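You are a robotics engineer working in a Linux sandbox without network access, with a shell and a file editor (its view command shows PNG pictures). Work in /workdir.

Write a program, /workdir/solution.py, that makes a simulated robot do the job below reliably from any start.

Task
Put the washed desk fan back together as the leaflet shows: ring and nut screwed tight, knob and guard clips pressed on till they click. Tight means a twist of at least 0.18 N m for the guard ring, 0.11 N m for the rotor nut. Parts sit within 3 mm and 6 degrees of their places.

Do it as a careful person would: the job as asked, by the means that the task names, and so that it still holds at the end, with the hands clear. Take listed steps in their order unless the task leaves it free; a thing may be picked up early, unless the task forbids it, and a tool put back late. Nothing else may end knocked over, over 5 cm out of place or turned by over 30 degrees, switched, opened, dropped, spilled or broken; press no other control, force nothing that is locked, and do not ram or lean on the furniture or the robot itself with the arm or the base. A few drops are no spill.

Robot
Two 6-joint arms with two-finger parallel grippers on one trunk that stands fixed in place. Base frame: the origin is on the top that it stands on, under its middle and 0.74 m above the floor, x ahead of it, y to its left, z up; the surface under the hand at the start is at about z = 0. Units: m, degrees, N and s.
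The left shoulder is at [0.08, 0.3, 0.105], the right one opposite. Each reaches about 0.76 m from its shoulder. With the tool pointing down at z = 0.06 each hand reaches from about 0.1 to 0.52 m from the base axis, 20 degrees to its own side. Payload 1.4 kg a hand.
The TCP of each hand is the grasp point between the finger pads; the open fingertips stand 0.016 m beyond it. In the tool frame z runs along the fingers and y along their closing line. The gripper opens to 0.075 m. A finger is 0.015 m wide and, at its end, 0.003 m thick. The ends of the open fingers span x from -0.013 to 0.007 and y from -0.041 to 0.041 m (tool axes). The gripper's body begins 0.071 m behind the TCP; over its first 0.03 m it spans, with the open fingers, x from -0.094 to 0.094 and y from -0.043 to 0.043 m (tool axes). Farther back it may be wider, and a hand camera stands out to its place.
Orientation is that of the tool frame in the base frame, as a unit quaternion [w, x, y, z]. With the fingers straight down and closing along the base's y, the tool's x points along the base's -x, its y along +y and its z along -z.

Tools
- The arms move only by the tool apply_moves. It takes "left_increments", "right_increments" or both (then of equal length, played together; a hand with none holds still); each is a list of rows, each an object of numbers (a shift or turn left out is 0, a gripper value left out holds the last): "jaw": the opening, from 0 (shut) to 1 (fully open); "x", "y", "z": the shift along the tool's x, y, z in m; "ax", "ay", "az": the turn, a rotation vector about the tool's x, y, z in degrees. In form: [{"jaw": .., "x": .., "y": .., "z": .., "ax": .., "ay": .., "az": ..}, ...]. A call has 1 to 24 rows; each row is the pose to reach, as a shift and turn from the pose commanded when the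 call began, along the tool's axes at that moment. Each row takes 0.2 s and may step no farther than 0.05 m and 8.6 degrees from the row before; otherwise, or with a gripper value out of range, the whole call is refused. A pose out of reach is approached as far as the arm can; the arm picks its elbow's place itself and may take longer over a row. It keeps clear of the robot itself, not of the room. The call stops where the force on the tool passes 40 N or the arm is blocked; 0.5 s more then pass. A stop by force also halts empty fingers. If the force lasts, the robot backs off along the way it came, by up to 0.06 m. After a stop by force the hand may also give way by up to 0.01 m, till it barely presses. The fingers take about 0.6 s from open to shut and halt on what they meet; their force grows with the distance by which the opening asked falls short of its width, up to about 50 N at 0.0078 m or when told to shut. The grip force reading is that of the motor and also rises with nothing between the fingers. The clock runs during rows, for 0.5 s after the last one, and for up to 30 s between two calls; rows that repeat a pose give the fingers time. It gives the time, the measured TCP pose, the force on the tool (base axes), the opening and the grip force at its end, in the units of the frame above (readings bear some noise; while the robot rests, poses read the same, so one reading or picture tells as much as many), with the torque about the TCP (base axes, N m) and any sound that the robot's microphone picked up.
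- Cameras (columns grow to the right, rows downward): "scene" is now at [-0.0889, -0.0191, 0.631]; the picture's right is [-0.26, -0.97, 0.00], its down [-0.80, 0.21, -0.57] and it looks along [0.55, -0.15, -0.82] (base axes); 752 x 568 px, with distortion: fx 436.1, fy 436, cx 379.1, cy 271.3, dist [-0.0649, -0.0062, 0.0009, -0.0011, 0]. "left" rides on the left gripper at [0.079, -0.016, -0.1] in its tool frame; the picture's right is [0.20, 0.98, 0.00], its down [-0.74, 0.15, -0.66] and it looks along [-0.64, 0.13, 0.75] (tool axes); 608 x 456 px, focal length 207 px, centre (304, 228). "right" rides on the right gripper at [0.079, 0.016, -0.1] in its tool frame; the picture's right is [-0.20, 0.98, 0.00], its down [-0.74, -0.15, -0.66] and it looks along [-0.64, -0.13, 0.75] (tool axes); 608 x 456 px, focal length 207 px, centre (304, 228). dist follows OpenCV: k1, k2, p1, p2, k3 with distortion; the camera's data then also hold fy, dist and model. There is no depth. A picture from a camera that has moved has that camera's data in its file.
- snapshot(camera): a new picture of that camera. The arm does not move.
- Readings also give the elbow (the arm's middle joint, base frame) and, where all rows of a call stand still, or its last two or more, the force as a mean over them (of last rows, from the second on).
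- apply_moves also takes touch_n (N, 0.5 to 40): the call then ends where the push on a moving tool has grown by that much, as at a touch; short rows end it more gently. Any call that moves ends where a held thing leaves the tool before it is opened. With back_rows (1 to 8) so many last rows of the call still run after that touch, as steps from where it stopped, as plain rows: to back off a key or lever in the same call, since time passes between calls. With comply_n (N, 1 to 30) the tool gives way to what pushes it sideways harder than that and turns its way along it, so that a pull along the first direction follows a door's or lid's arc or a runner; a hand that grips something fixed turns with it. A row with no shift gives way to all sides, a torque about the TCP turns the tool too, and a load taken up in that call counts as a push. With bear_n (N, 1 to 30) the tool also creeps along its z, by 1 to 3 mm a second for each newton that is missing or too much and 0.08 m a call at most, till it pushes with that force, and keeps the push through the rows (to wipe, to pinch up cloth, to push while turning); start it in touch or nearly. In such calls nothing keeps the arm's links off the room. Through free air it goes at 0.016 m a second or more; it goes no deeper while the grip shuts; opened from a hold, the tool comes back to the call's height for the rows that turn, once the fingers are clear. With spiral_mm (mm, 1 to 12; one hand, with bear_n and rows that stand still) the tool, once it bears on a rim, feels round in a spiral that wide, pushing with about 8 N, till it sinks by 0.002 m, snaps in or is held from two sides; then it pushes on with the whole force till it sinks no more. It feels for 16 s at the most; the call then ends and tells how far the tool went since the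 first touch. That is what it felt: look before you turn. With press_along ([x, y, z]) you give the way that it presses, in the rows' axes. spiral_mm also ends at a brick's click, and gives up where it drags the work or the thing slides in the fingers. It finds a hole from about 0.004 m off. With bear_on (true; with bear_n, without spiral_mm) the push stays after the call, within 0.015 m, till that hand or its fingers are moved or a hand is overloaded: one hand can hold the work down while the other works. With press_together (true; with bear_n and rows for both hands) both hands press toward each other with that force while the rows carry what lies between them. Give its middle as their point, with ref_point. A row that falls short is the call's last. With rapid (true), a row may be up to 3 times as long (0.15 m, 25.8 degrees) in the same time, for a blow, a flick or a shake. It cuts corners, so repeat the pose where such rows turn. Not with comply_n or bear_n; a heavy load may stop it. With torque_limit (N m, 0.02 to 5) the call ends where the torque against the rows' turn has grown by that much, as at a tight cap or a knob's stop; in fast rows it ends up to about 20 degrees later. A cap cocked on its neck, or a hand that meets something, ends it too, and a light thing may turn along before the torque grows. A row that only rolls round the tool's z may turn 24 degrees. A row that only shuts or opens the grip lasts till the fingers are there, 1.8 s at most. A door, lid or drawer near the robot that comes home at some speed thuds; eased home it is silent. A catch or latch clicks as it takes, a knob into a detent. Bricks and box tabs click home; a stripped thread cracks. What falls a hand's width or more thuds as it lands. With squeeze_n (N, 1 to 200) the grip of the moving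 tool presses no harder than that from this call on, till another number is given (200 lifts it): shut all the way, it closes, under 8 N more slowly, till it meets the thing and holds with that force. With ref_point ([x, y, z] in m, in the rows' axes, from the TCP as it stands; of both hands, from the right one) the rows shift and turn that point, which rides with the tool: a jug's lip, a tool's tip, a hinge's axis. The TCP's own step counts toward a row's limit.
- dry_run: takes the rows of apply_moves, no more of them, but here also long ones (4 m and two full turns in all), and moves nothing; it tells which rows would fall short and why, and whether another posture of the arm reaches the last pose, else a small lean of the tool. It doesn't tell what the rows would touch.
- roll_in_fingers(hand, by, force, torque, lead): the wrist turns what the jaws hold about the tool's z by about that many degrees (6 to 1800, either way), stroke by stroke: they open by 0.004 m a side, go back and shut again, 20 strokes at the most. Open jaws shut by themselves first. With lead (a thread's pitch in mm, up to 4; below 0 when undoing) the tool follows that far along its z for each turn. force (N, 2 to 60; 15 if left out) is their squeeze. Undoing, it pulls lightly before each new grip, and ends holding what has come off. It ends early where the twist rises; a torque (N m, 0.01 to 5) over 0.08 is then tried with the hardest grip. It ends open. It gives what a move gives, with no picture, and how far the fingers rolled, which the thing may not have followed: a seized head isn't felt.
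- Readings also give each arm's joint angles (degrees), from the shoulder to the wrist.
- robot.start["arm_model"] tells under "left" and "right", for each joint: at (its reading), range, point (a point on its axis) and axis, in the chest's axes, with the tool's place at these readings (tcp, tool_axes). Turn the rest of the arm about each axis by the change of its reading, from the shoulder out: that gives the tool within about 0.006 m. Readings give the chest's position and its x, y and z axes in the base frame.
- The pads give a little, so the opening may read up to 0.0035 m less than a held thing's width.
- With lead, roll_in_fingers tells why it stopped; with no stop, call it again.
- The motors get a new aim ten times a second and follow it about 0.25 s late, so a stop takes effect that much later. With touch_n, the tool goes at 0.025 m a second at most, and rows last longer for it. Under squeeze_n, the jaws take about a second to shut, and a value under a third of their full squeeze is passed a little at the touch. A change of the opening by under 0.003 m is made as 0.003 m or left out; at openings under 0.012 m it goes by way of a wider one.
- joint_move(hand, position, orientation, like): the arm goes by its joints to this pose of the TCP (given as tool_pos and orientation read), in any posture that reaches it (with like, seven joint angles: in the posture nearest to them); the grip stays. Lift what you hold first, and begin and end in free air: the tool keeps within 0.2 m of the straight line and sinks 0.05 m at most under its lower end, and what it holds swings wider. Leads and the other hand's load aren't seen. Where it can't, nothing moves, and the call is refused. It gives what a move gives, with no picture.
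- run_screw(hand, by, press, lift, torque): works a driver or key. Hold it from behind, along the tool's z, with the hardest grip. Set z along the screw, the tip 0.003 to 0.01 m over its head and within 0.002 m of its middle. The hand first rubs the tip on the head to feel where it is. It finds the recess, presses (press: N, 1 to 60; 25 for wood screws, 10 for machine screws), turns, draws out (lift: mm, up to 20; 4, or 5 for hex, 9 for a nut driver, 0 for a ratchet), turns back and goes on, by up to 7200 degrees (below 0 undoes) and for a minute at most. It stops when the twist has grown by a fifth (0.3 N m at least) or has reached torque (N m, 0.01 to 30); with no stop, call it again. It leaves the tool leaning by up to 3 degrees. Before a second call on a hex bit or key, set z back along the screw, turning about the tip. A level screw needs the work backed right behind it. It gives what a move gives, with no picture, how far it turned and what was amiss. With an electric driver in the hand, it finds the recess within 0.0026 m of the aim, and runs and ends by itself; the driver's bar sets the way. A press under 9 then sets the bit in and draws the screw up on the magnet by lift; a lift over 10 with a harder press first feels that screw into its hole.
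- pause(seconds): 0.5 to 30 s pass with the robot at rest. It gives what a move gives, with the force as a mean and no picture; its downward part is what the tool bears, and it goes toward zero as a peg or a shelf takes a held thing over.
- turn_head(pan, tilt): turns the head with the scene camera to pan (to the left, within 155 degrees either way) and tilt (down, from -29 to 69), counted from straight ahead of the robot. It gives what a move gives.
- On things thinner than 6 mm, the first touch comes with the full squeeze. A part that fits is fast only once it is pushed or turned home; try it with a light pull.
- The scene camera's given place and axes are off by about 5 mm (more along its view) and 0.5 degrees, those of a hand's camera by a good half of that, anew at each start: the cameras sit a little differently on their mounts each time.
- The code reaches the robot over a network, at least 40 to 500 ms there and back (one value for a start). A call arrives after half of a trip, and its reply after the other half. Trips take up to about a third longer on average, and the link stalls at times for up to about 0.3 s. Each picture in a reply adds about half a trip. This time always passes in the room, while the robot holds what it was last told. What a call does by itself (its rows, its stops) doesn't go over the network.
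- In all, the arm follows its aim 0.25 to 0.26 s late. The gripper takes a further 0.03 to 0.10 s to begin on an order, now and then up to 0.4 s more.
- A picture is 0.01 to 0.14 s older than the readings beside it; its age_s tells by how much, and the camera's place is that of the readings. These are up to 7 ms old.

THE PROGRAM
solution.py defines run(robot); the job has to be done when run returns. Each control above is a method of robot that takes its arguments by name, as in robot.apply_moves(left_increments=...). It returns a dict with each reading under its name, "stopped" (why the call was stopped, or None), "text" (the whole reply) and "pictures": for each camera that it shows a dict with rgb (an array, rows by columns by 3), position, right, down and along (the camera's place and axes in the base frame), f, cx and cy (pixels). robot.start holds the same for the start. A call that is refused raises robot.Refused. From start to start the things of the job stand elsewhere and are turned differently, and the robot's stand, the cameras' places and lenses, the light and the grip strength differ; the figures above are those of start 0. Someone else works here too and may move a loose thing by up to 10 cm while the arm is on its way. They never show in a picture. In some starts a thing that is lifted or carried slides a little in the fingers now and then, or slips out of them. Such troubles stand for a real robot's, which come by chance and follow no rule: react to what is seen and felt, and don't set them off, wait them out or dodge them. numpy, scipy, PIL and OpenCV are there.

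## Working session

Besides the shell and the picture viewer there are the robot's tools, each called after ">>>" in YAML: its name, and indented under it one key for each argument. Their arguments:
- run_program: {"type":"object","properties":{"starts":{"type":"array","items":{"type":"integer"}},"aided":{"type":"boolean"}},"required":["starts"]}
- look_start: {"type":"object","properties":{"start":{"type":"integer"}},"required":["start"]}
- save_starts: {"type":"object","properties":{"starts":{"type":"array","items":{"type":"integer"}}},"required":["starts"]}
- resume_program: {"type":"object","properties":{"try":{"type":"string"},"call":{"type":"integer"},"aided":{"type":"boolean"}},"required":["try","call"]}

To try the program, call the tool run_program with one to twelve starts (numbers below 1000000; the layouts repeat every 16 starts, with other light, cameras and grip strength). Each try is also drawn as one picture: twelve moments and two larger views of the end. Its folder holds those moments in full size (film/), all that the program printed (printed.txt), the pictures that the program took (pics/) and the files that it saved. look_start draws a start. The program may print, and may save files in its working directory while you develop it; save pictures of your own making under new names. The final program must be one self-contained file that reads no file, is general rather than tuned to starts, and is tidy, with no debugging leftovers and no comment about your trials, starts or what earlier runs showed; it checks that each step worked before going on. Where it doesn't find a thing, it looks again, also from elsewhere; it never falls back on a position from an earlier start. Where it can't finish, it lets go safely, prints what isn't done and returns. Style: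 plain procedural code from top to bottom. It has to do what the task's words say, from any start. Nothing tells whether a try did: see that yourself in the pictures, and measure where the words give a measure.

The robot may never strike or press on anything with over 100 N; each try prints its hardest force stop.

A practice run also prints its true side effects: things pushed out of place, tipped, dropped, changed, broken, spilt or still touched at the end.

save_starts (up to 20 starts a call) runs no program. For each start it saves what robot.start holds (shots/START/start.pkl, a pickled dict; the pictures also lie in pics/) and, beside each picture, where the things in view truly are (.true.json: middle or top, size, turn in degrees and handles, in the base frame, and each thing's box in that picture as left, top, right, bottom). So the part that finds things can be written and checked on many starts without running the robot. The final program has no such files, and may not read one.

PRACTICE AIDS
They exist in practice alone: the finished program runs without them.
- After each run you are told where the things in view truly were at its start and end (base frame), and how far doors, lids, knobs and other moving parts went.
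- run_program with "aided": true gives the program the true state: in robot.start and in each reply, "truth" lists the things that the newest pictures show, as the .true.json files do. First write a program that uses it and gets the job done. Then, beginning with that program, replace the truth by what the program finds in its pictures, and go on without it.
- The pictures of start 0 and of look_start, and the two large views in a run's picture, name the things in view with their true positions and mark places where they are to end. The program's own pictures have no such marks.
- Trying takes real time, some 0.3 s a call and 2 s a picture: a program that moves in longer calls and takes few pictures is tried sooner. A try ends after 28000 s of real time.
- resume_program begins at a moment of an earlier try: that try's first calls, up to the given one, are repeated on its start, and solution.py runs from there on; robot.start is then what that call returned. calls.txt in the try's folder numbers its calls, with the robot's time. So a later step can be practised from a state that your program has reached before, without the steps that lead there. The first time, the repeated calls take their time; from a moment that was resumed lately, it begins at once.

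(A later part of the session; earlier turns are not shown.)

View /workdir/v/leaf0.png

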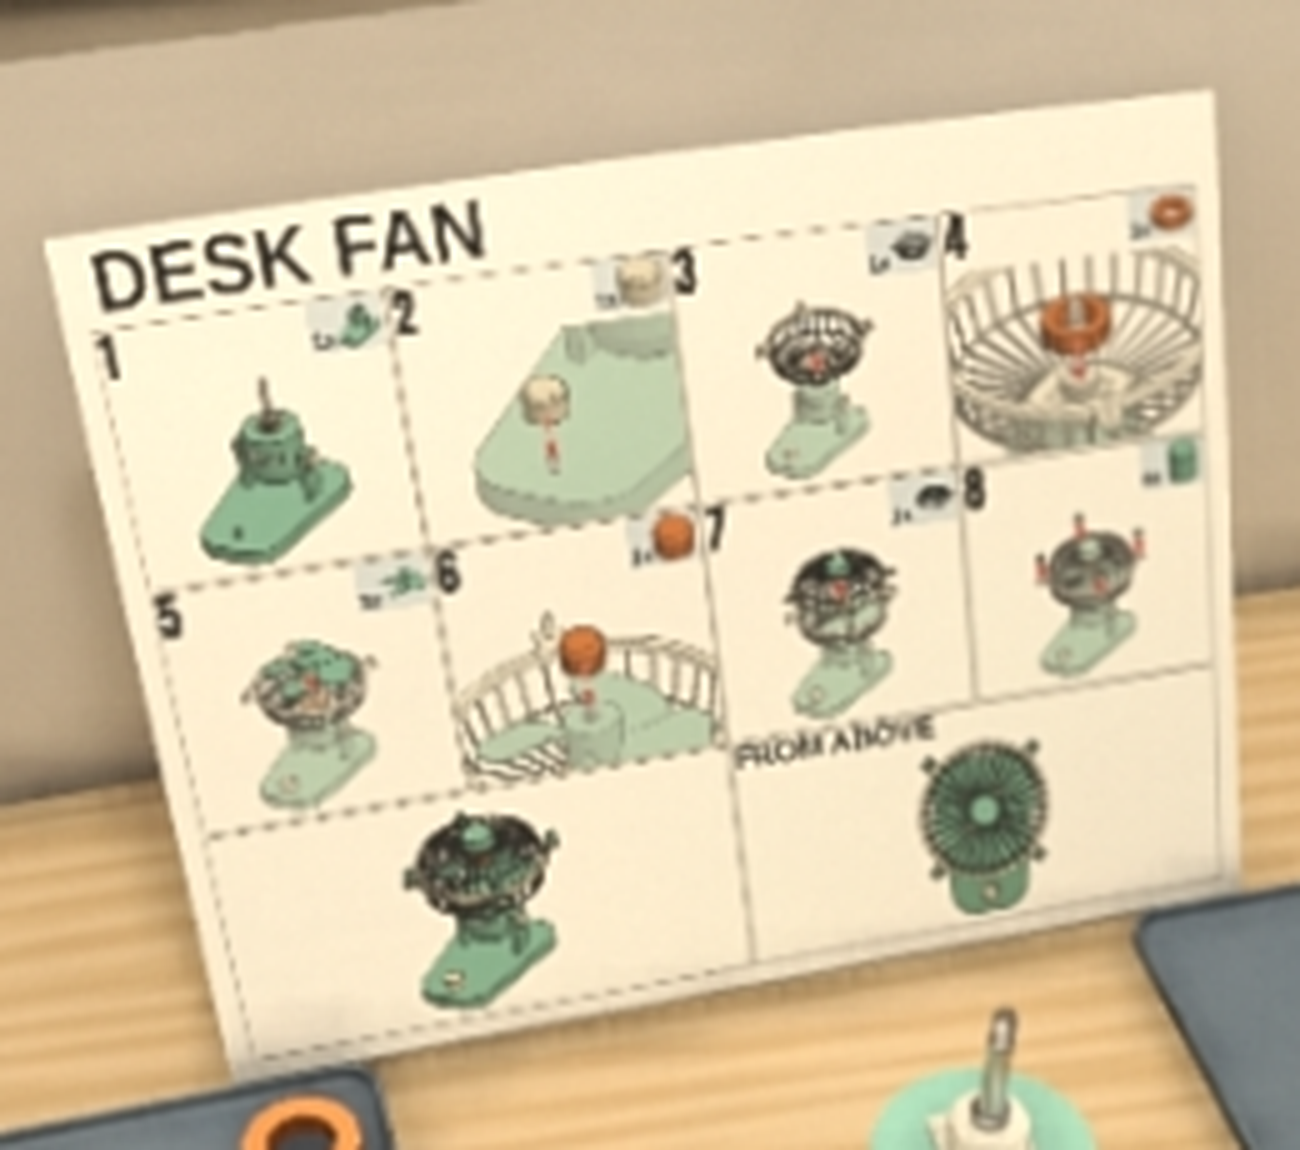

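View /workdir/v/sc0.png

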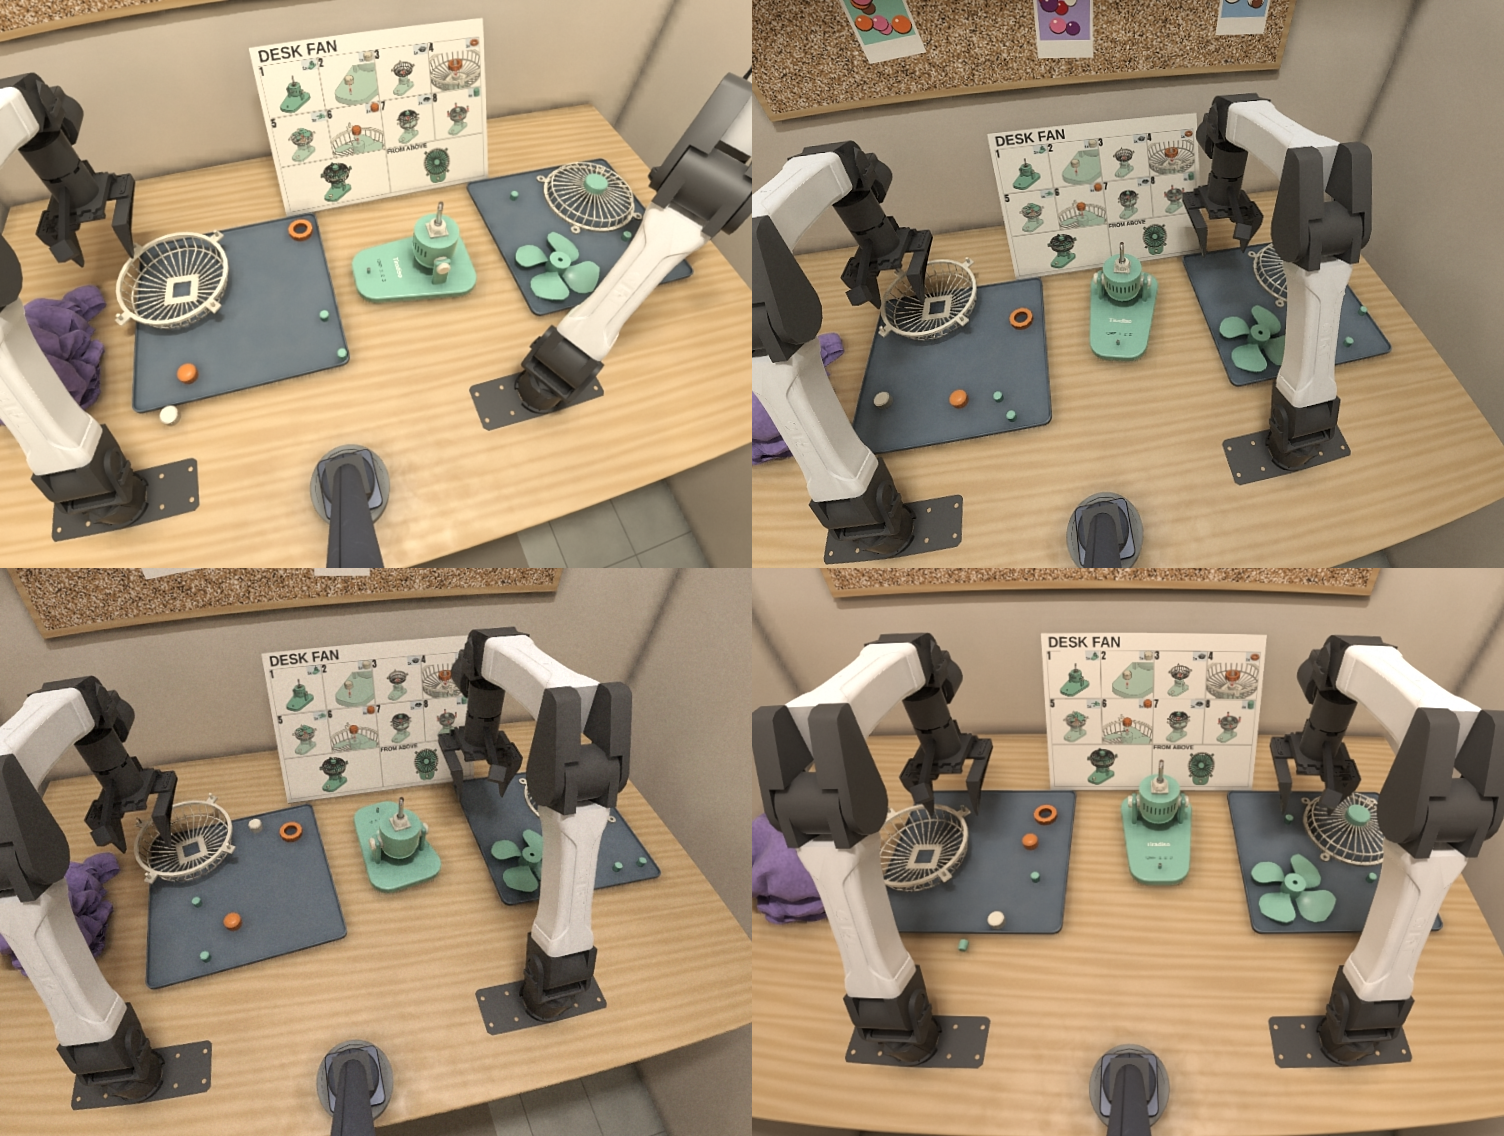

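View /workdir/v/sc1.png

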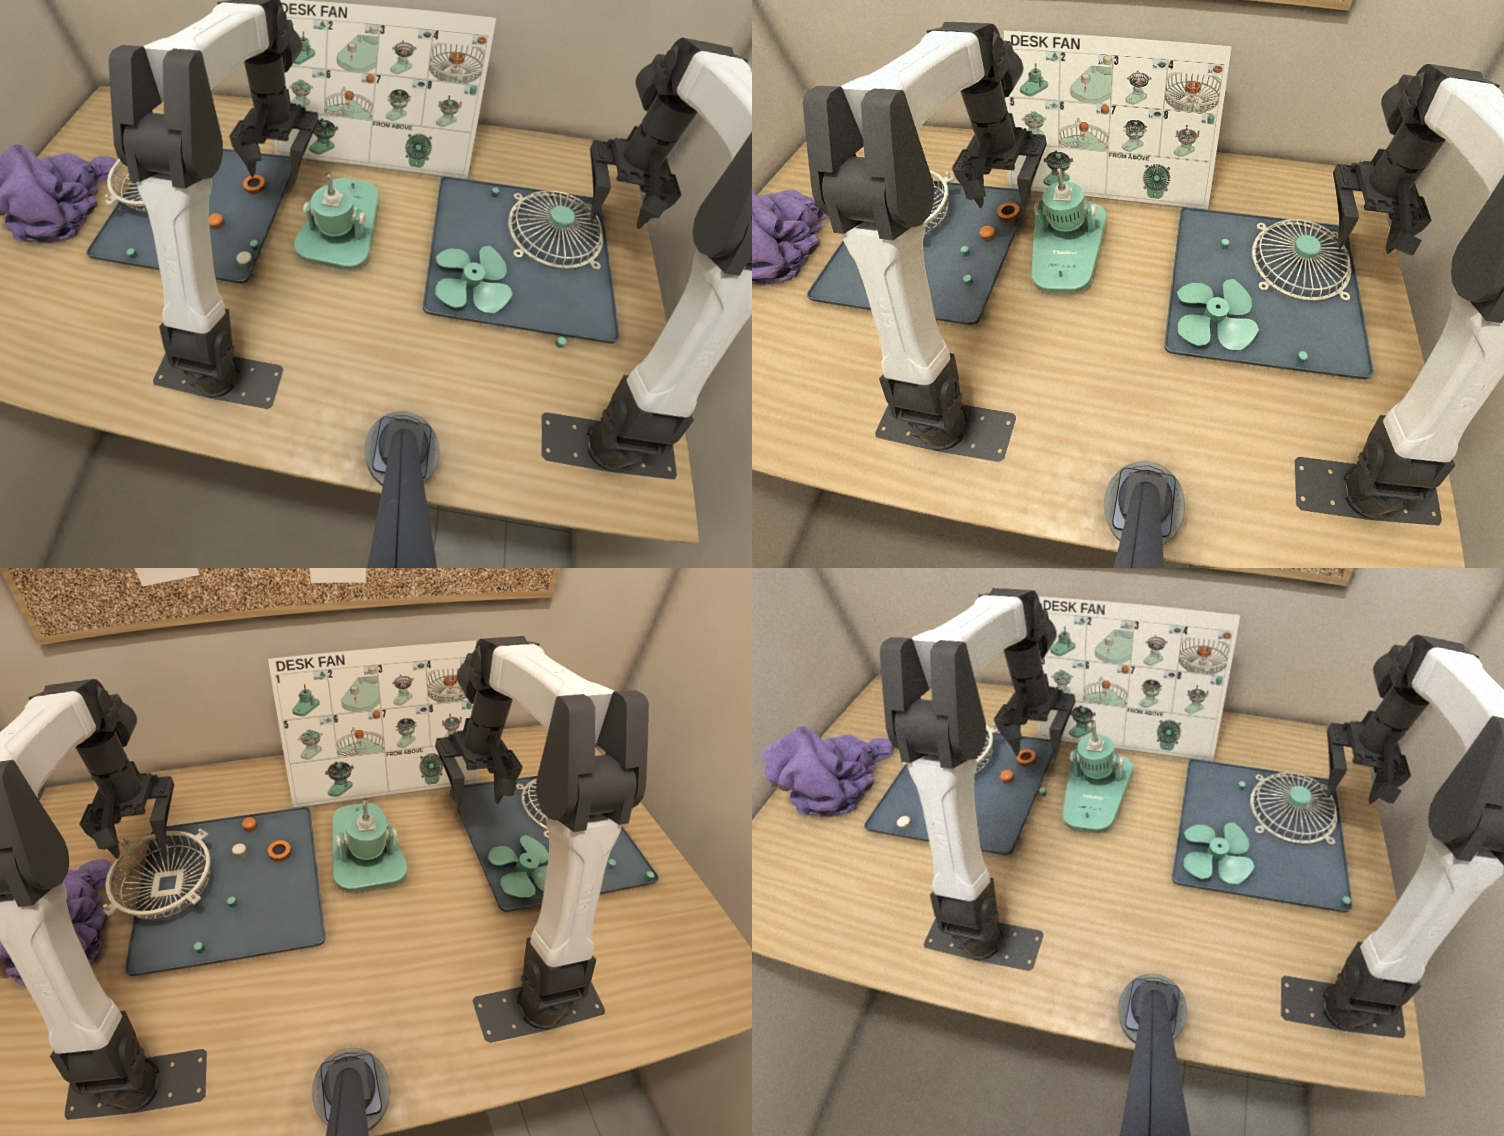

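View /workdir/v/sc2.png

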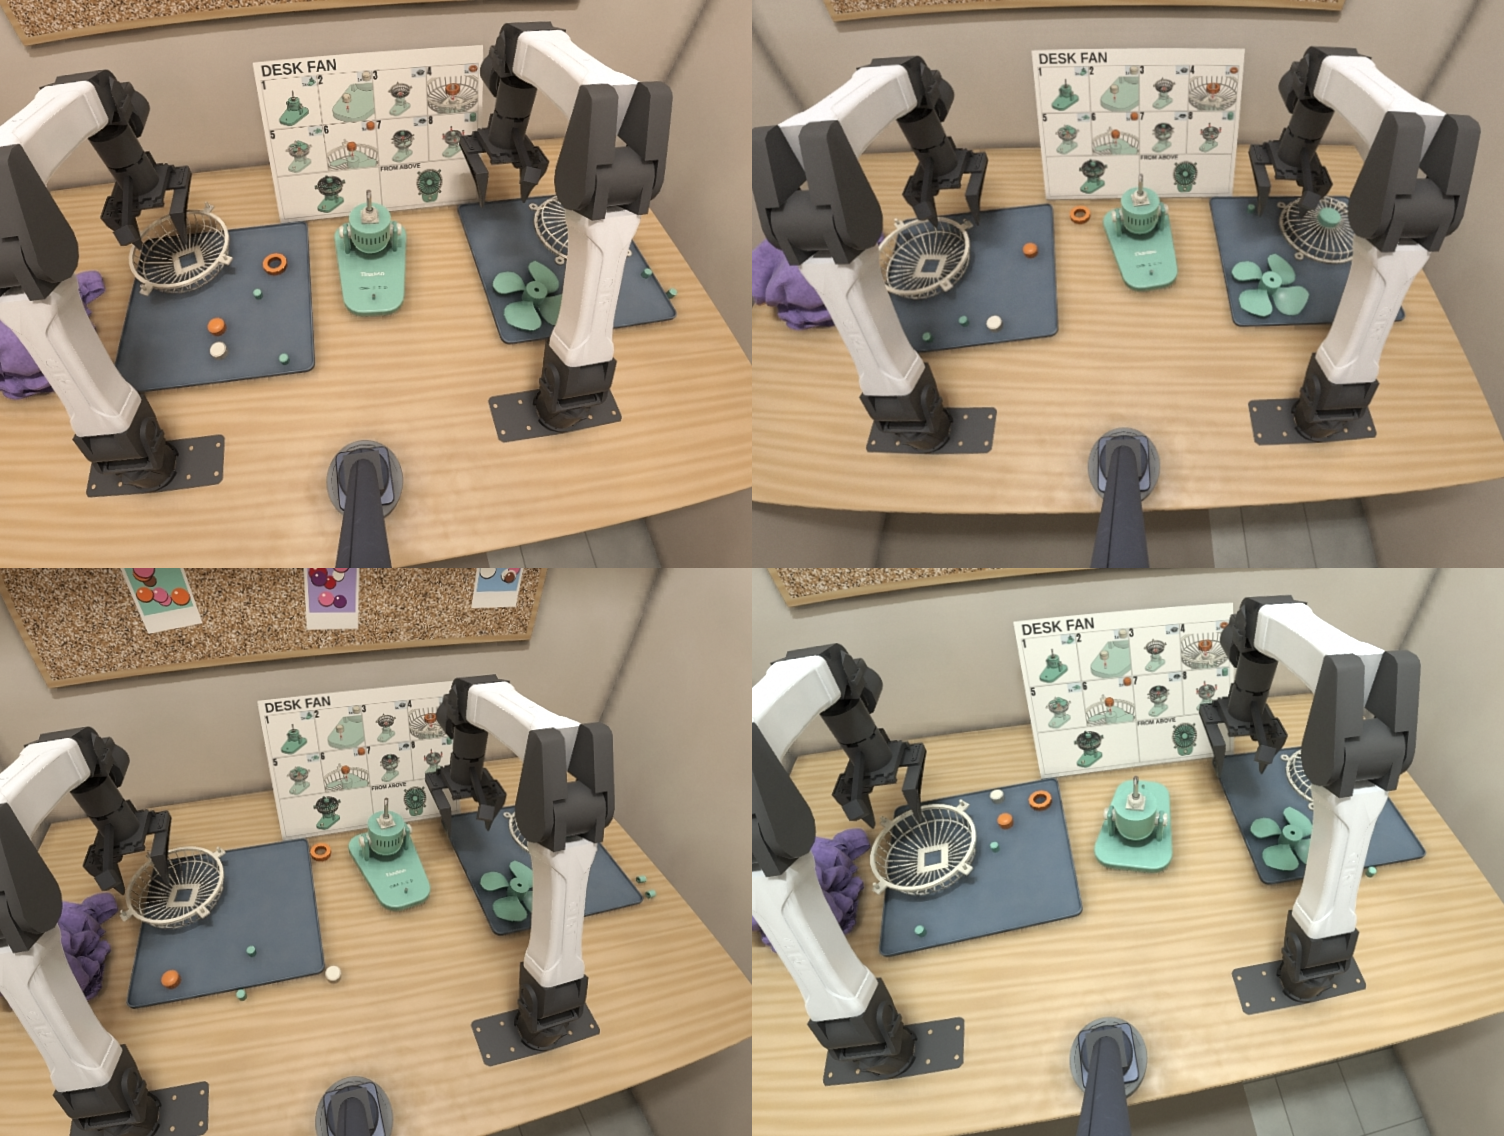

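View /workdir/v/sc3.png

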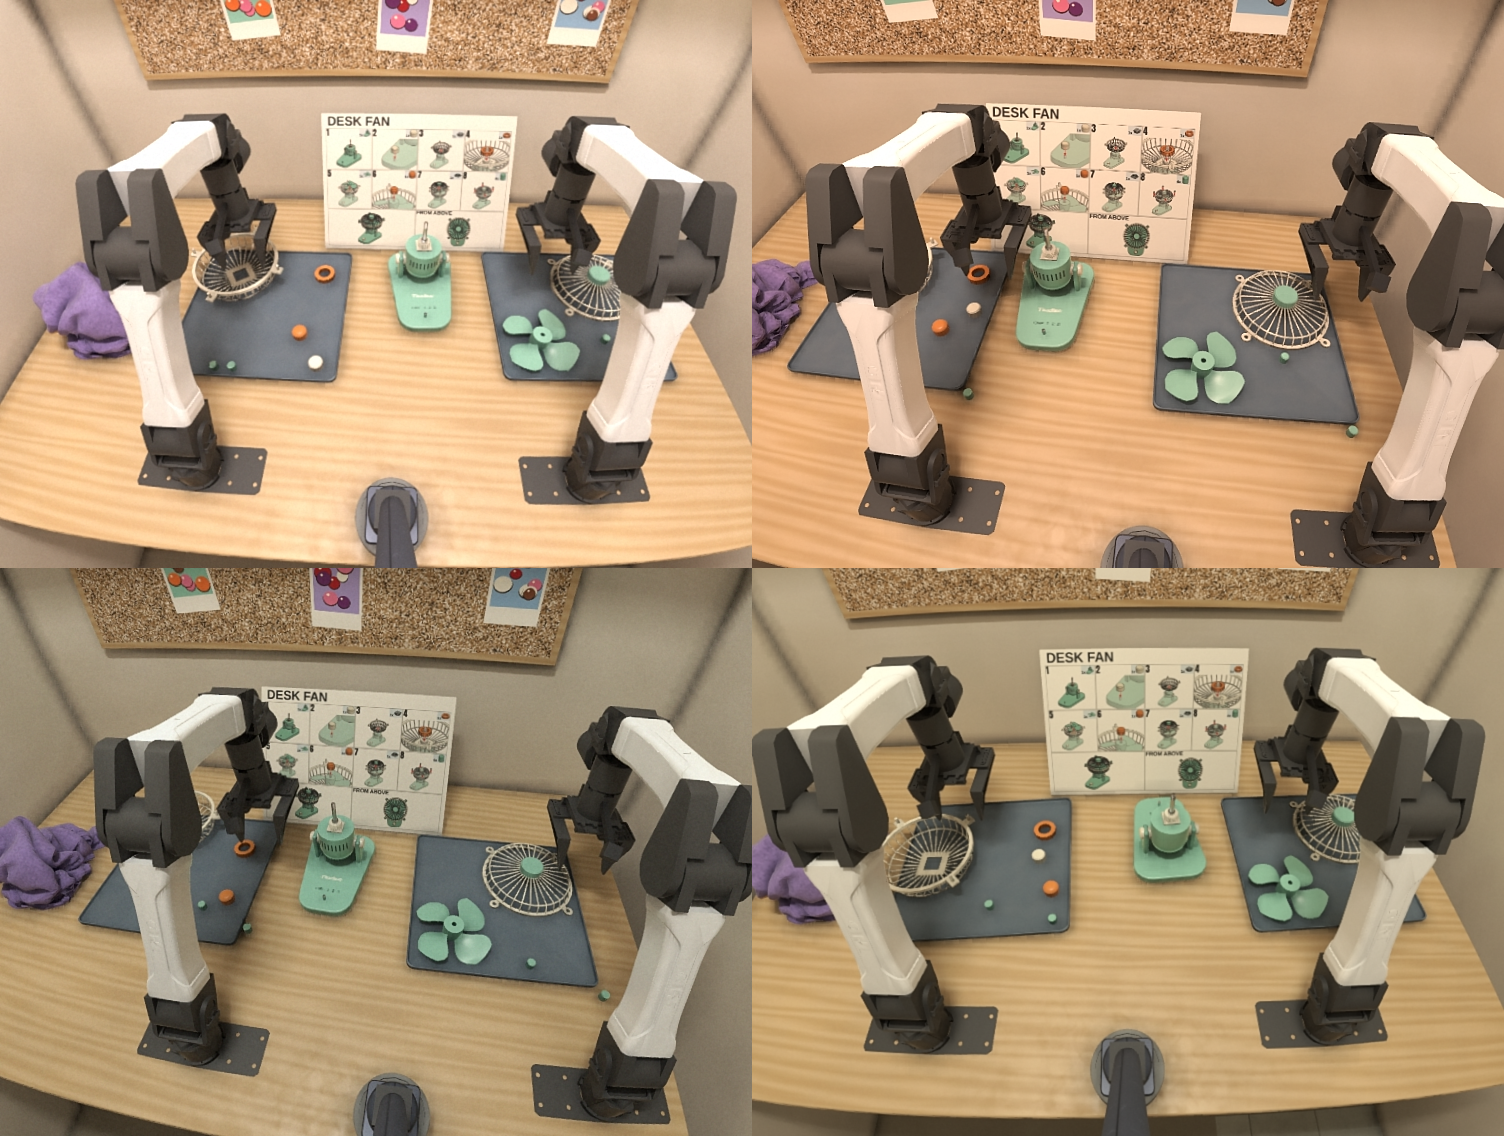

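>>> look_start:
  start: 3

```text
clock: 0.0
left_tool_pos: [0.3985, 0.2957, 0.1183]
left_orientation: [-0.005, 0.0, 1.0, -0.003]
left_ft_force: [0.3, -0.2, 0.5]
left_wrist_torque: [-0.03, 0.03, -0.02]
left_finger_gap: 0.075
left_grip_force: 0.1
left_joint angles: [0.5, 25.3, 0.0, 75.1, 80.1, 89.6, 0.5]
left_elbow: [0.193, 0.299, 0.3439]
right_tool_pos: [0.3965, -0.2973, 0.1224]
right_orientation: [-0.016, -0.007, 1.0, 0.003]
right_ft_force: [0.7, -0.2, -0.4]
right_wrist_torque: [-0.04, 0.0, 0.0]
right_finger_gap: 0.075
right_grip_force: 0.1
right_joint angles: [0.4, 26.2, 0.0, 73.2, 82.4, 89.7, -0.5]
right_elbow: [0.1971, -0.2991, 0.342]
chest position: [-0.0001, -0.0, 0.1049]
chest axes: [[1.0, 0.0, 0.0], [0.0, 1.0, 0.0], [0.0, 0.0, 1.0]]
head pan, tilt: [-0.1, 51.8]
pictures: runs/002_start3/pics/000_scene.png, runs/002_start3/pics/000_right.png, runs/002_start3/pics/000_left.png
```

View /workdir/runs/002_start3/pics/000_scene.png

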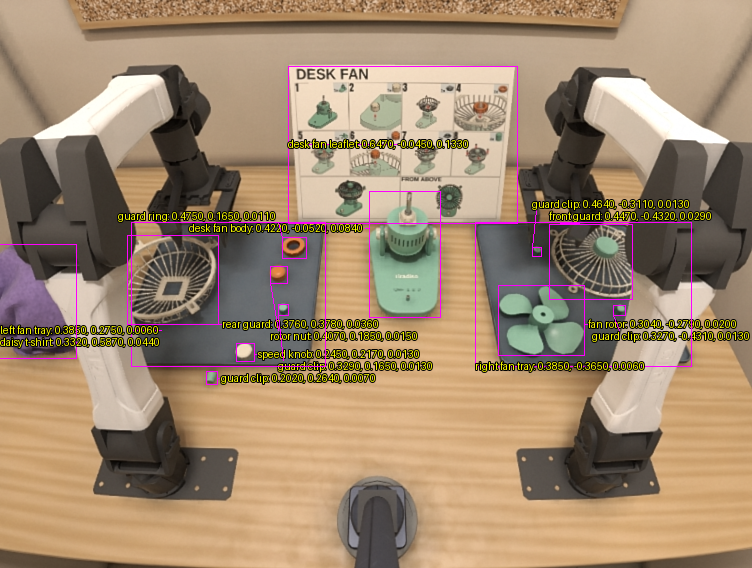

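```bash
cd /workdir; ls -R runs; cat shots/3/pics/000_left.true.json; python3 -c "import matplotlib; print(matplotlib.__version__)"; pip list 2>/dev/null | head -50; which gcc g++ cc
```

```text
runs:
002_start3

runs/002_start3:
pics

runs/002_start3/pics:
000_left.json
000_left.png
000_right.json
000_right.png
000_scene.json
000_scene.png
{"time_s": 0.0, "things": [{"name": "desk fan body", "centre": [0.422, -0.052, 0.084], "size": [0.141, 0.208, 0.168], "yaw": -90.0, "tilt": 0, "foot_top_z": [0.0, 0.168], "box": [0, 113, 56, 211]}, {"name": "rear guard", "centre": [0.376, 0.378, 0.036], "size": [0.178, 0.178, 0.062], "yaw": -179.0, "tilt": 0, "foot_top_z": [0.005, 0.067], "box": [294, 8, 574, 250]}, {"name": "fan rotor", "centre": [0.304, -0.279, 0.02], "size": [0.146, 0.146, 0.03], "yaw": -55.0, "tilt": 0, "foot_top_z": [0.005, 0.035]}, {"name": "front guard", "centre": [0.447, -0.432, 0.029], "size": [0.178, 0.178, 0.048], "yaw": -90.0, "tilt": 0, "foot_top_z": [0.005, 0.053]}, {"name": "speed knob", "centre": [0.245, 0.217, 0.013], "size": [0.026, 0.026, 0.016], "yaw": -8.0, "tilt": 0, "foot_top_z": [0.005, 0.021]}, {"name": "guard ring", "centre": [0.475, 0.165, 0.011], "size": [0.042, 0.042, 0.012], "yaw": -90.0, "tilt": 0, "foot_top_z": [0.005, 0.017], "box": [158, 179, 203, 216]}, {"name": "rotor nut", "centre": [0.407, 0.185, 0.015], "size": [0.028, 0.028, 0.02], "yaw": -52.0, "tilt": 0, "foot_top_z": [0.005, 0.025], "box": [172, 126, 208, 160]}, {"name": "guard clip", "centre": [0.202, 0.264, 0.007], "size": [0.014, 0.014, 0.015], "yaw": 85.0, "tilt": 87, "foot_top_z": [-0.003, 0.018]}, {"name": "guard clip", "centre": [0.329, 0.165, 0.013], "size": [0.014, 0.014, 0.015], "yaw": 155.0, "tilt": 0, "foot_top_z": [0.005, 0.02], "box": [132, 15, 164, 44]}, {"name":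 "guard clip", "centre": [0.464, -0.311, 0.013], "size": [0.014, 0.014, 0.015], "yaw": 121.0, "tilt": 0, "foot_top_z": [0.005, 0.02]}, {"name": "guard clip", "centre": [0.327, -0.431, 0.013], "size": [0.014, 0.014, 0.015], "yaw": -129.0, "tilt": 0, "foot_top_z": [0.005, 0.02]}, {"name": "left fan tray", "centre": [0.385, 0.275, 0.006], "size": [0.33, 0.32, 0.011], "yaw": -90.0, "tilt": 0, "foot_top_z": [0.0, 0.011], "box": [65, 0, 543, 263]}, {"name": "right fan tray", "centre": [0.385, -0.365, 0.006], "size": [0.33, 0.32, 0.011], "yaw": -90.0, "tilt": 0, "foot_top_z": [0.0, 0.011]}, {"name": "daisy t-shirt", "centre": [0.332, 0.587, 0.044], "corners": [[0.257, 0.65, 0.061], [0.261, 0.497, 0.003], [0.48, 0.522, 0.007], [0.433, 0.671, 0.002]], "top_z": 0.144, "own_corners": [[0.34, 0.493, 0.003], [0.314, 0.597, 0.002], [0.461, 0.506, 0.012], [0.273, 0.518, 0.001]], "lies_open": 0.12, "neck": [0.364, 0.697, 0.005], "box": [447, 25, 608, 254]}, {"name": "desk fan leaflet", "centre": [0.647, -0.045, 0.133], "size": [0.42, 0.193, 0.265], "yaw": -90.0, "tilt": 0, "foot_top_z": [0.0, 0.265], "box": [0, 213, 176, 456]}]}Traceback (most recent call last):
  File "<string>", line 1, in <module>
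    import matplotlib; print(matplotlib.__version__)
    ^^^^^^^^^^^^^^^^^
ModuleNotFoundError: No module named 'matplotlib'
which: no gcc in (/usr/local/sbin:/usr/local/bin:/usr/sbin:/usr/bin:/sbin:/bin)
which: no g++ in (/usr/local/sbin:/usr/local/bin:/usr/sbin:/usr/bin:/sbin:/bin)
which: no cc in (/usr/local/sbin:/usr/local/bin:/usr/sbin:/usr/bin:/sbin:/bin)
```

```bash
mkdir -p /workdir/dev && cd /workdir && cat > dev/base.py <<'EOF'
import math, pickle, time
import numpy as np
from scipy.spatial.transform import Rotation as Rot

LOG = []
def qR(q): return Rot.from_quat([q[1], q[2], q[3], q[0]]).as_matrix()
def Rz(d): return Rot.from_euler('z', d, degrees=True).as_matrix()
def Ry(d): return Rot.from_euler('y', d, degrees=True).as_matrix()
def Rx(d): return Rot.from_euler('x', d, degrees=True).as_matrix()
DOWN = np.diag([-1., 1., -1.])
def down(yaw=0., pitch=0., roll=0.): return Rz(yaw) @ Ry(-pitch) @ Rx(roll) @ DOWN
class S: pass
def init(robot):
    S.robot = robot; S.last = robot.start; LOG.clear(); LOG.append(('start', robot.start, None))
    S.cmd = {h: pose(h) for h in ('left', 'right')}
def pose(h): return np.array(S.last[h + '_tool_pos']), qR(S.last[h + '_orientation'])
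def call(name, **kw):
    r = getattr(S.robot, name)(**kw)
    LOG.append((name, r, kw))
    if 'left_tool_pos' in r: S.last = r
    return r
def row(p0, R0, p, R, jaw=None):
    d = R0.T @ (p - p0); a = Rot.from_matrix(R0.T @ R).as_rotvec(degrees=True)
    r = dict(x=d[0], y=d[1], z=d[2], ax=a[0], ay=a[1], az=a[2])
    if jaw is not None: r['jaw'] = jaw
    return {k: float(v) for k, v in r.items()}
def move(h, p, R=None, jaw=None, step=0.03, astep=7., hold=0, **kw):
    p0, R0 = S.cmd[h]; p = np.array(p, float)
    if R is None: R = R0
    rv = Rot.from_matrix(R0.T @ R).as_rotvec()
    n = max(1, math.ceil(np.linalg.norm(p - p0) / step), math.ceil(np.degrees(np.linalg.norm(rv)) / astep))
    way = [(p0 + (p - p0) * k / n, R0 @ Rot.from_rotvec(rv * k / n).as_matrix()) for k in range(1, n + 1)] + [(p, R)] * hold
    while way:
        part, way = way[:24], way[24:]
        a, A = S.cmd[h]
        r = call('apply_moves', **{h + '_increments': [row(a, A, q, Q, jaw) for q, Q in part]}, **kw)
        S.cmd[h] = part[-1]
        if r['stopped']:
            print('STOPPED', r['stopped']); S.cmd[h] = pose(h); break
    return r
def snap(c): return call('snapshot', camera=c)
def things(name, r=None):
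    t = (r or S.robot.start)['truth']
    if isinstance(t, dict): t = t.get('things', t)
    return [x for x in t if x['name'] == name]
def save(): pickle.dump(LOG, open('log.pkl', 'wb'))
EOF
cat > solution.py <<'EOF'
import sys, os
print(os.getcwd(), os.listdir('.'), __file__)
EOF
cat dev/base.py >> solution.py
cat >> solution.py <<'EOF'
def run(robot):
    init(robot)
    print([a for a in dir(robot) if not a.startswith('_')])
    print(robot.start['truth'])
    r = move('left', [0.35, 0.3, 0.27], down())
    print(r['text']); print(r.keys(), r['pictures'].keys())
    r = move('right', [0.35, -0.3, 0.27], down())
    print(r['text'])
    r = move('left', [0.33, -0.05, 0.22], down())
    r = snap('left'); print(r['text']); print(r.keys()); print(r['truth'])
    r = move('left', [0.44, -0.05, 0.22], down()); snap('left')
    r = move('left', [0.47, -0.05, 0.20], down()); snap('left')
    r = move('left', [0.33, -0.05, 0.22], down())
    r = move('left', [0.35, -0.05, 0.08], down(0, 0)); snap('left')
    r = call('dry_run', left_increments=[dict(x=-0.3, z=-0.2)]); print(r)
    r = call('pause', seconds=0.5); print(r['text'])
    save()
EOF
```

```text
(no output)
```

```bash
cd /workdir && sed -i 's/\[0.35, -0.05, 0.08\]/[0.33, -0.05, 0.08]/' solution.py
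```

```text
(no output)
```

>>> run_program:
  starts: [3]
  aided: true

```text
start 3: the program ran to its end; ended at 11 s after 13 calls; force stops 0; side effects: df left is still touched; picture: runs/003_start3/film.png
truly, at the start (base frame, m): desk fan body middle [0.422, -0.052, 0.084], turned -90.0 degrees; rear guard middle [0.376, 0.378, 0.036], turned -179.0 degrees; fan rotor middle [0.304, -0.279, 0.02], turned -55.0 degrees; front guard middle [0.447, -0.432, 0.029], turned -90.0 degrees; speed knob middle [0.245, 0.217, 0.013], turned -8.0 degrees; guard ring middle [0.475, 0.165, 0.011], turned -90.0 degrees; rotor nut middle [0.407, 0.185, 0.015], turned -52.0 degrees; guard clip middle [0.202, 0.264, 0.007], turned 85.0 degrees; guard clip middle [0.329, 0.165, 0.013], turned 155.0 degrees; guard clip middle [0.464, -0.311, 0.013], turned 121.0 degrees; guard clip middle [0.327, -0.431, 0.013], turned -129.0 degrees; left fan tray middle [0.385, 0.275, 0.006], turned -90.0 degrees; right fan tray middle [0.385, -0.365, 0.006], turned -90.0 degrees; daisy t-shirt middle [0.332, 0.587, 0.044], its own corners (two of the hem, then the upper outer ends) [[0.34, 0.493, 0.003], [0.314, 0.597, 0.002], [0.461, 0.506, 0.012], [0.273, 0.518, 0.001]], the middle of its top edge [0.364, 0.697, 0.005], 12% lying open; desk fan leaflet middle [0.647, -0.045, 0.133], turned -90.0 degrees
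truly, at the end (base frame, m): desk fan body middle [0.422, -0.052, 0.084], turned -90.0 degrees; rear guard middle [0.376, 0.378, 0.036], turned -179.0 degrees; fan rotor middle [0.304, -0.279, 0.02], turned -55.0 degrees; front guard middle [0.447, -0.432, 0.029], turned -90.0 degrees; speed knob middle [0.245, 0.217, 0.013], turned -8.0 degrees; guard ring middle [0.475, 0.165, 0.011], turned -90.0 degrees; rotor nut middle [0.407, 0.185, 0.015], turned -52.0 degrees; guard clip middle [0.202, 0.264, 0.007], turned 85.0 degrees; guard clip middle [0.329, 0.165, 0.012], turned 155.0 degrees; guard clip middle [0.464, -0.311, 0.013], turned 121.0 degrees; guard clip middle [0.327, -0.431, 0.013], turned -129.0 degrees; right fan tray middle [0.385, -0.365, 0.006], turned -90.0 degrees; left fan tray middle [0.385, 0.275, 0.005], turned -90.0 degrees; desk fan leaflet middle [0.647, -0.045, 0.133], turned -90.0 degrees
146, 0.03], 'yaw': -55.0, 'tilt': 0, 'foot_top_z': [0.005, 0.035]}, {'name': 'front guard', 'centre': [0.447, -0.432, 0.029], 'size': [0.178, 0.178, 0.048], 'yaw': -90.0, 'tilt': 0, 'foot_top_z': [0.005, 0.053]}, {'name': 'speed knob', 'centre': [0.245, 0.217, 0.013], 'size': [0.026, 0.026, 0.016], 'yaw': -8.0, 'tilt': 0, 'foot_top_z': [0.005, 0.021]}, {'name': 'guard ring', 'centre': [0.475, 0.165, 0.011], 'size': [0.042, 0.042, 0.012], 'yaw': -90.0, 'tilt': 0, 'foot_top_z': [0.005, 0.017]}, {'name': 'rotor nut', 'centre': [0.407, 0.185, 0.015], 'size': [0.028, 0.028, 0.02], 'yaw': -52.0, 'tilt': 0, 'foot_top_z': [0.005, 0.024]}, {'name': 'guard clip', 'centre': [0.202, 0.264, 0.007], 'size': [0.014, 0.014, 0.015], 'yaw': 85.0, 'tilt': 87, 'foot_top_z': [-0.003, 0.018]}, {'name': 'guard clip', 'centre': [0.329, 0.165, 0.012], 'size': [0.014, 0.014, 0.015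], 'yaw': 155.0, 'tilt': 0, 'foot_top_z': [0.005, 0.02]}, {'name': 'guard clip', 'centre': [0.464, -0.311, 0.013], 'size': [0.014, 0.014, 0.015], 'yaw': 121.0, 'tilt': 0, 'foot_top_z': [0.005, 0.02]}, {'name': 'guard clip', 'centre': [0.327, -0.431, 0.013], 'size': [0.014, 0.014, 0.015], 'yaw': -129.0, 'tilt': 0, 'foot_top_z': [0.005, 0.02]}, {'name': 'right fan tray', 'centre': [0.385, -0.365, 0.006], 'size': [0.33, 0.32, 0.011], 'yaw': -90.0, 'tilt': 0, 'foot_top_z': [0.0, 0.011]}, {'name': 'left fan tray', 'centre': [0.385, 0.275, 0.005], 'size': [0.33, 0.32, 0.011], 'yaw': -90.0, 'tilt': 0, 'foot_top_z': [0.0, 0.011]}, {'name': 'desk fan leaflet', 'centre': [0.647, -0.045, 0.133], 'size': [0.42, 0.193, 0.265], 'yaw': -90.0, 'tilt': 0, 'foot_top_z': [0.0, 0.265]}], 'pictures': {}}
clock: 11.4
left_tool_pos: [0.2714, 0.0619, 0.0248]
left_orientation: [0.01, 0.0, 1.0, -0.016]
left_ft_force: [2.4, 0.0, 25.2]
left_mean force: [2.11, -1.49, 24.59]
left_wrist_torque: [1.11, 0.11, -0.03]
left_finger_gap: 0.075
left_grip_force: 0.0
left_joint angles: [42.7, 18.8, 0.0, 105.7, 53.5, 89.4, 42.7]
left_elbow: [0.1371, 0.229, 0.355]
right_tool_pos: [0.3888, -0.2971, 0.1479]
right_orientation: [-0.014, -0.007, 1.0, 0.003]
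right_ft_force: [2.8, -0.1, -0.4]
right_mean force: [2.93, 0.18, 0.6]
right_wrist_torque: [-0.03, -0.01, 0.01]
right_finger_gap: 0.075
right_grip_force: 0.1
right_joint angles: [0.4, 24.8, 0.0, 69.3, 87.5, 89.7, -0.5]
right_elbow: [0.1909, -0.299, 0.3448]
chest position: [-0.0001, -0.0, 0.1049]
chest axes: [[1.0, 0.0, 0.0002], [0.0, 1.0, 0.0001], [-0.0002, -0.0001, 1.0]]
head pan, tilt: [-0.1, 51.8]
```

```bash
cd /workdir; ls -R runs/003_start3; cat runs/003_start3/calls.txt | cut -c1-300; grep -v "^\[{'name" runs/003_start3/printed.txt | cut -c1-700 | head -120
```

```text
runs/003_start3:
calls.txt
film
film.png
log.pkl
pics
printed.txt
solution.py

runs/003_start3/film:
00_0s.png
01_0s.png
02_5s.png
03_5s.png
04_5s.png
05_5s.png
06_11s.png
07_11s.png
08_11s.png
09_11s.png
10_11s.png
11_11s.png

runs/003_start3/pics:
000_left.json
000_left.png
000_right.json
000_right.png
000_scene.json
000_scene.png
004_left.json
004_left.png
007_left.json
007_left.png
009_left.json
009_left.png
012_left.json
012_left.png
1 1.0 s apply_moves
2 2.0 s apply_moves
3 4.5 s apply_moves
4 4.6 s snapshot
5 5.4 s apply_moves
6 5.5 s snapshot
7 6.6 s apply_moves
8 6.7 s snapshot
9 8.4 s apply_moves
10 10.0 s apply_moves
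11 10.1 s snapshot
12 10.3 s dry_run
13 11.4 s pause
/workdir/runs/003_start3 ['.link', 'solution.py', 'printed.txt', 'pics'] solution.py
['Refused', 'start']
clock: 1.0
left_tool_pos: [0.385, 0.2956, 0.1534]
left_orientation: [-0.007, 0.0, 1.0, -0.004]
left_ft_force: [0.7, -0.7, 0.1]
left_wrist_torque: [0.01, -0.08, -0.01]
left_finger_gap: 0.075
left_grip_force: 0.0
left_joint angles: [0.5, 23.3, 0.0, 70.1, 87.5, 89.6, 0.5]
left_elbow: [0.1841, 0.299, 0.3482]
left hand out of reach, approached as far as the arm can: row 2 (row 2: joint 4 at its end (1 is at the shoulder); short by 0.01 m and 0.0 degrees)
right_tool_pos: [0.3965, -0.2971, 0.1224]
right_orientation: [-0.016, -0.008, 1.0, 0.003]
right_ft_force: [0.8, -0.4, -0.8]
right_wrist_torque: [0.01, -0.01, 0.02]
right_finger_gap: 0.075
right_grip_force: 0.0
right_joint angles: [0.4, 26.2, 0.0, 73.2, 82.4, 89.7, -0.5]
right_elbow: [0.1971, -0.2991, 0.342]
left joints allow a turn about the tool's z of: [120.0, -120.0]
chest position: [-0.0001, -0.0, 0.1049]
chest axes: [[1.0, 0.0, 0.0], [0.0, 1.0, 0.0], [0.0, 0.0, 1.0]]
head pan, tilt: [-0.1, 51.8]
dict_keys(['stopped', 'text', 'clock', 'left_tool_pos', 'left_orientation', 'left_ft_force', 'left_wrist_torque', 'left_finger_gap', 'left_grip_force', 'left_joint angles', 'left_elbow', 'left hand out of reach, approached as far as the arm can', 'right_tool_pos', 'right_orientation', 'right_ft_force', 'right_wrist_torque', 'right_finger_gap', 'right_grip_force', 'right_joint angles', 'right_elbow', "left joints allow a turn about the tool's z of", 'chest position', 'chest axes', 'head pan, tilt', 'truth', 'pictures']) dict_keys([])
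clock: 2.0
left_tool_pos: [0.385, 0.2956, 0.1534]
left_orientation: [-0.007, 0.0, 1.0, -0.004]
left_ft_force: [1.3, 0.3, 0.0]
left_wrist_torque: [0.0, -0.03, 0.04]
left_finger_gap: 0.075
left_grip_force: 0.1
left_joint angles: [0.5, 23.3, 0.0, 70.1, 87.5, 89.6, 0.5]
left_elbow: [0.1841, 0.299, 0.3482]
right_tool_pos: [0.3889, -0.2971, 0.1477]
right_orientation: [-0.014, -0.007, 1.0, 0.003]
right_ft_force: [3.3, -0.5, 0.6]
right_wrist_torque: [0.0, 0.0, 0.01]
right_finger_gap: 0.075
right_grip_force: 0.0
right_joint angles: [0.4, 24.8, 0.0, 69.3, 87.4, 89.7, -0.5]
right_elbow: [0.1909, -0.299, 0.3448]
right hand out of reach, approached as far as the arm can: row 2 (row 2: joint 4 at its end (1 is at the shoulder); short by 0.022 m and 0.0 degrees)
right joints allow a turn about the tool's z of: [120.0, -120.0]
chest position: [-0.0001, -0.0, 0.1049]
chest axes: [[1.0, 0.0, 0.0], [0.0, 1.0, 0.0], [0.0, 0.0, 1.0]]
head pan, tilt: [-0.1, 51.8]
taken
dict_keys(['stopped', 'text', 'taken', 'truth', 'pictures'])
{'stopped': None, 'text': 'left hand would fall short: row 1 (row 1: joint 4 at its end (1 is at the shoulder); short by 0.174 m and 0.0 degrees; no clear posture reaches the last pose from here)', 'left hand would fall short': 'row 1 (row 1: joint 4 at its end (1 is at the shoulder); short by 0.174 m and 0.0 degrees; no clear posture reaches the last pose from here)', 'truth': [{'name': 'desk fan body', 'centre': [0.422, -0.052, 0.084], 'size': [0.141, 0.208, 0.168], 'yaw': -90.0, 'tilt': 0, 'foot_top_z': [0.0, 0.168]}, {'name': 'rear guard', 'centre': [0.376, 0.378, 0.036], 'size': [0.178, 0.178, 0.062], 'yaw': -179.0, 'tilt': 0, 'foot_top_z': [0.005, 0.067]}, {'name': 'fan rotor', 'centre
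clock: 11.4
left_tool_pos: [0.2714, 0.0619, 0.0248]
left_orientation: [0.01, 0.0, 1.0, -0.016]
left_ft_force: [2.4, 0.0, 25.2]
left_mean force: [2.11, -1.49, 24.59]
left_wrist_torque: [1.11, 0.11, -0.03]
left_finger_gap: 0.075
left_grip_force: 0.0
left_joint angles: [42.7, 18.8, 0.0, 105.7, 53.5, 89.4, 42.7]
left_elbow: [0.1371, 0.229, 0.355]
right_tool_pos: [0.3888, -0.2971, 0.1479]
right_orientation: [-0.014, -0.007, 1.0, 0.003]
right_ft_force: [2.8, -0.1, -0.4]
right_mean force: [2.93, 0.18, 0.6]
right_wrist_torque: [-0.03, -0.01, 0.01]
right_finger_gap: 0.075
right_grip_force: 0.1
right_joint angles: [0.4, 24.8, 0.0, 69.3, 87.5, 89.7, -0.5]
right_elbow: [0.1909, -0.299, 0.3448]
chest position: [-0.0001, -0.0, 0.1049]
chest axes: [[1.0, 0.0, 0.0002], [0.0, 1.0, 0.0001], [-0.0002, -0.0001, 1.0]]
head pan, tilt: [-0.1, 51.8]
```

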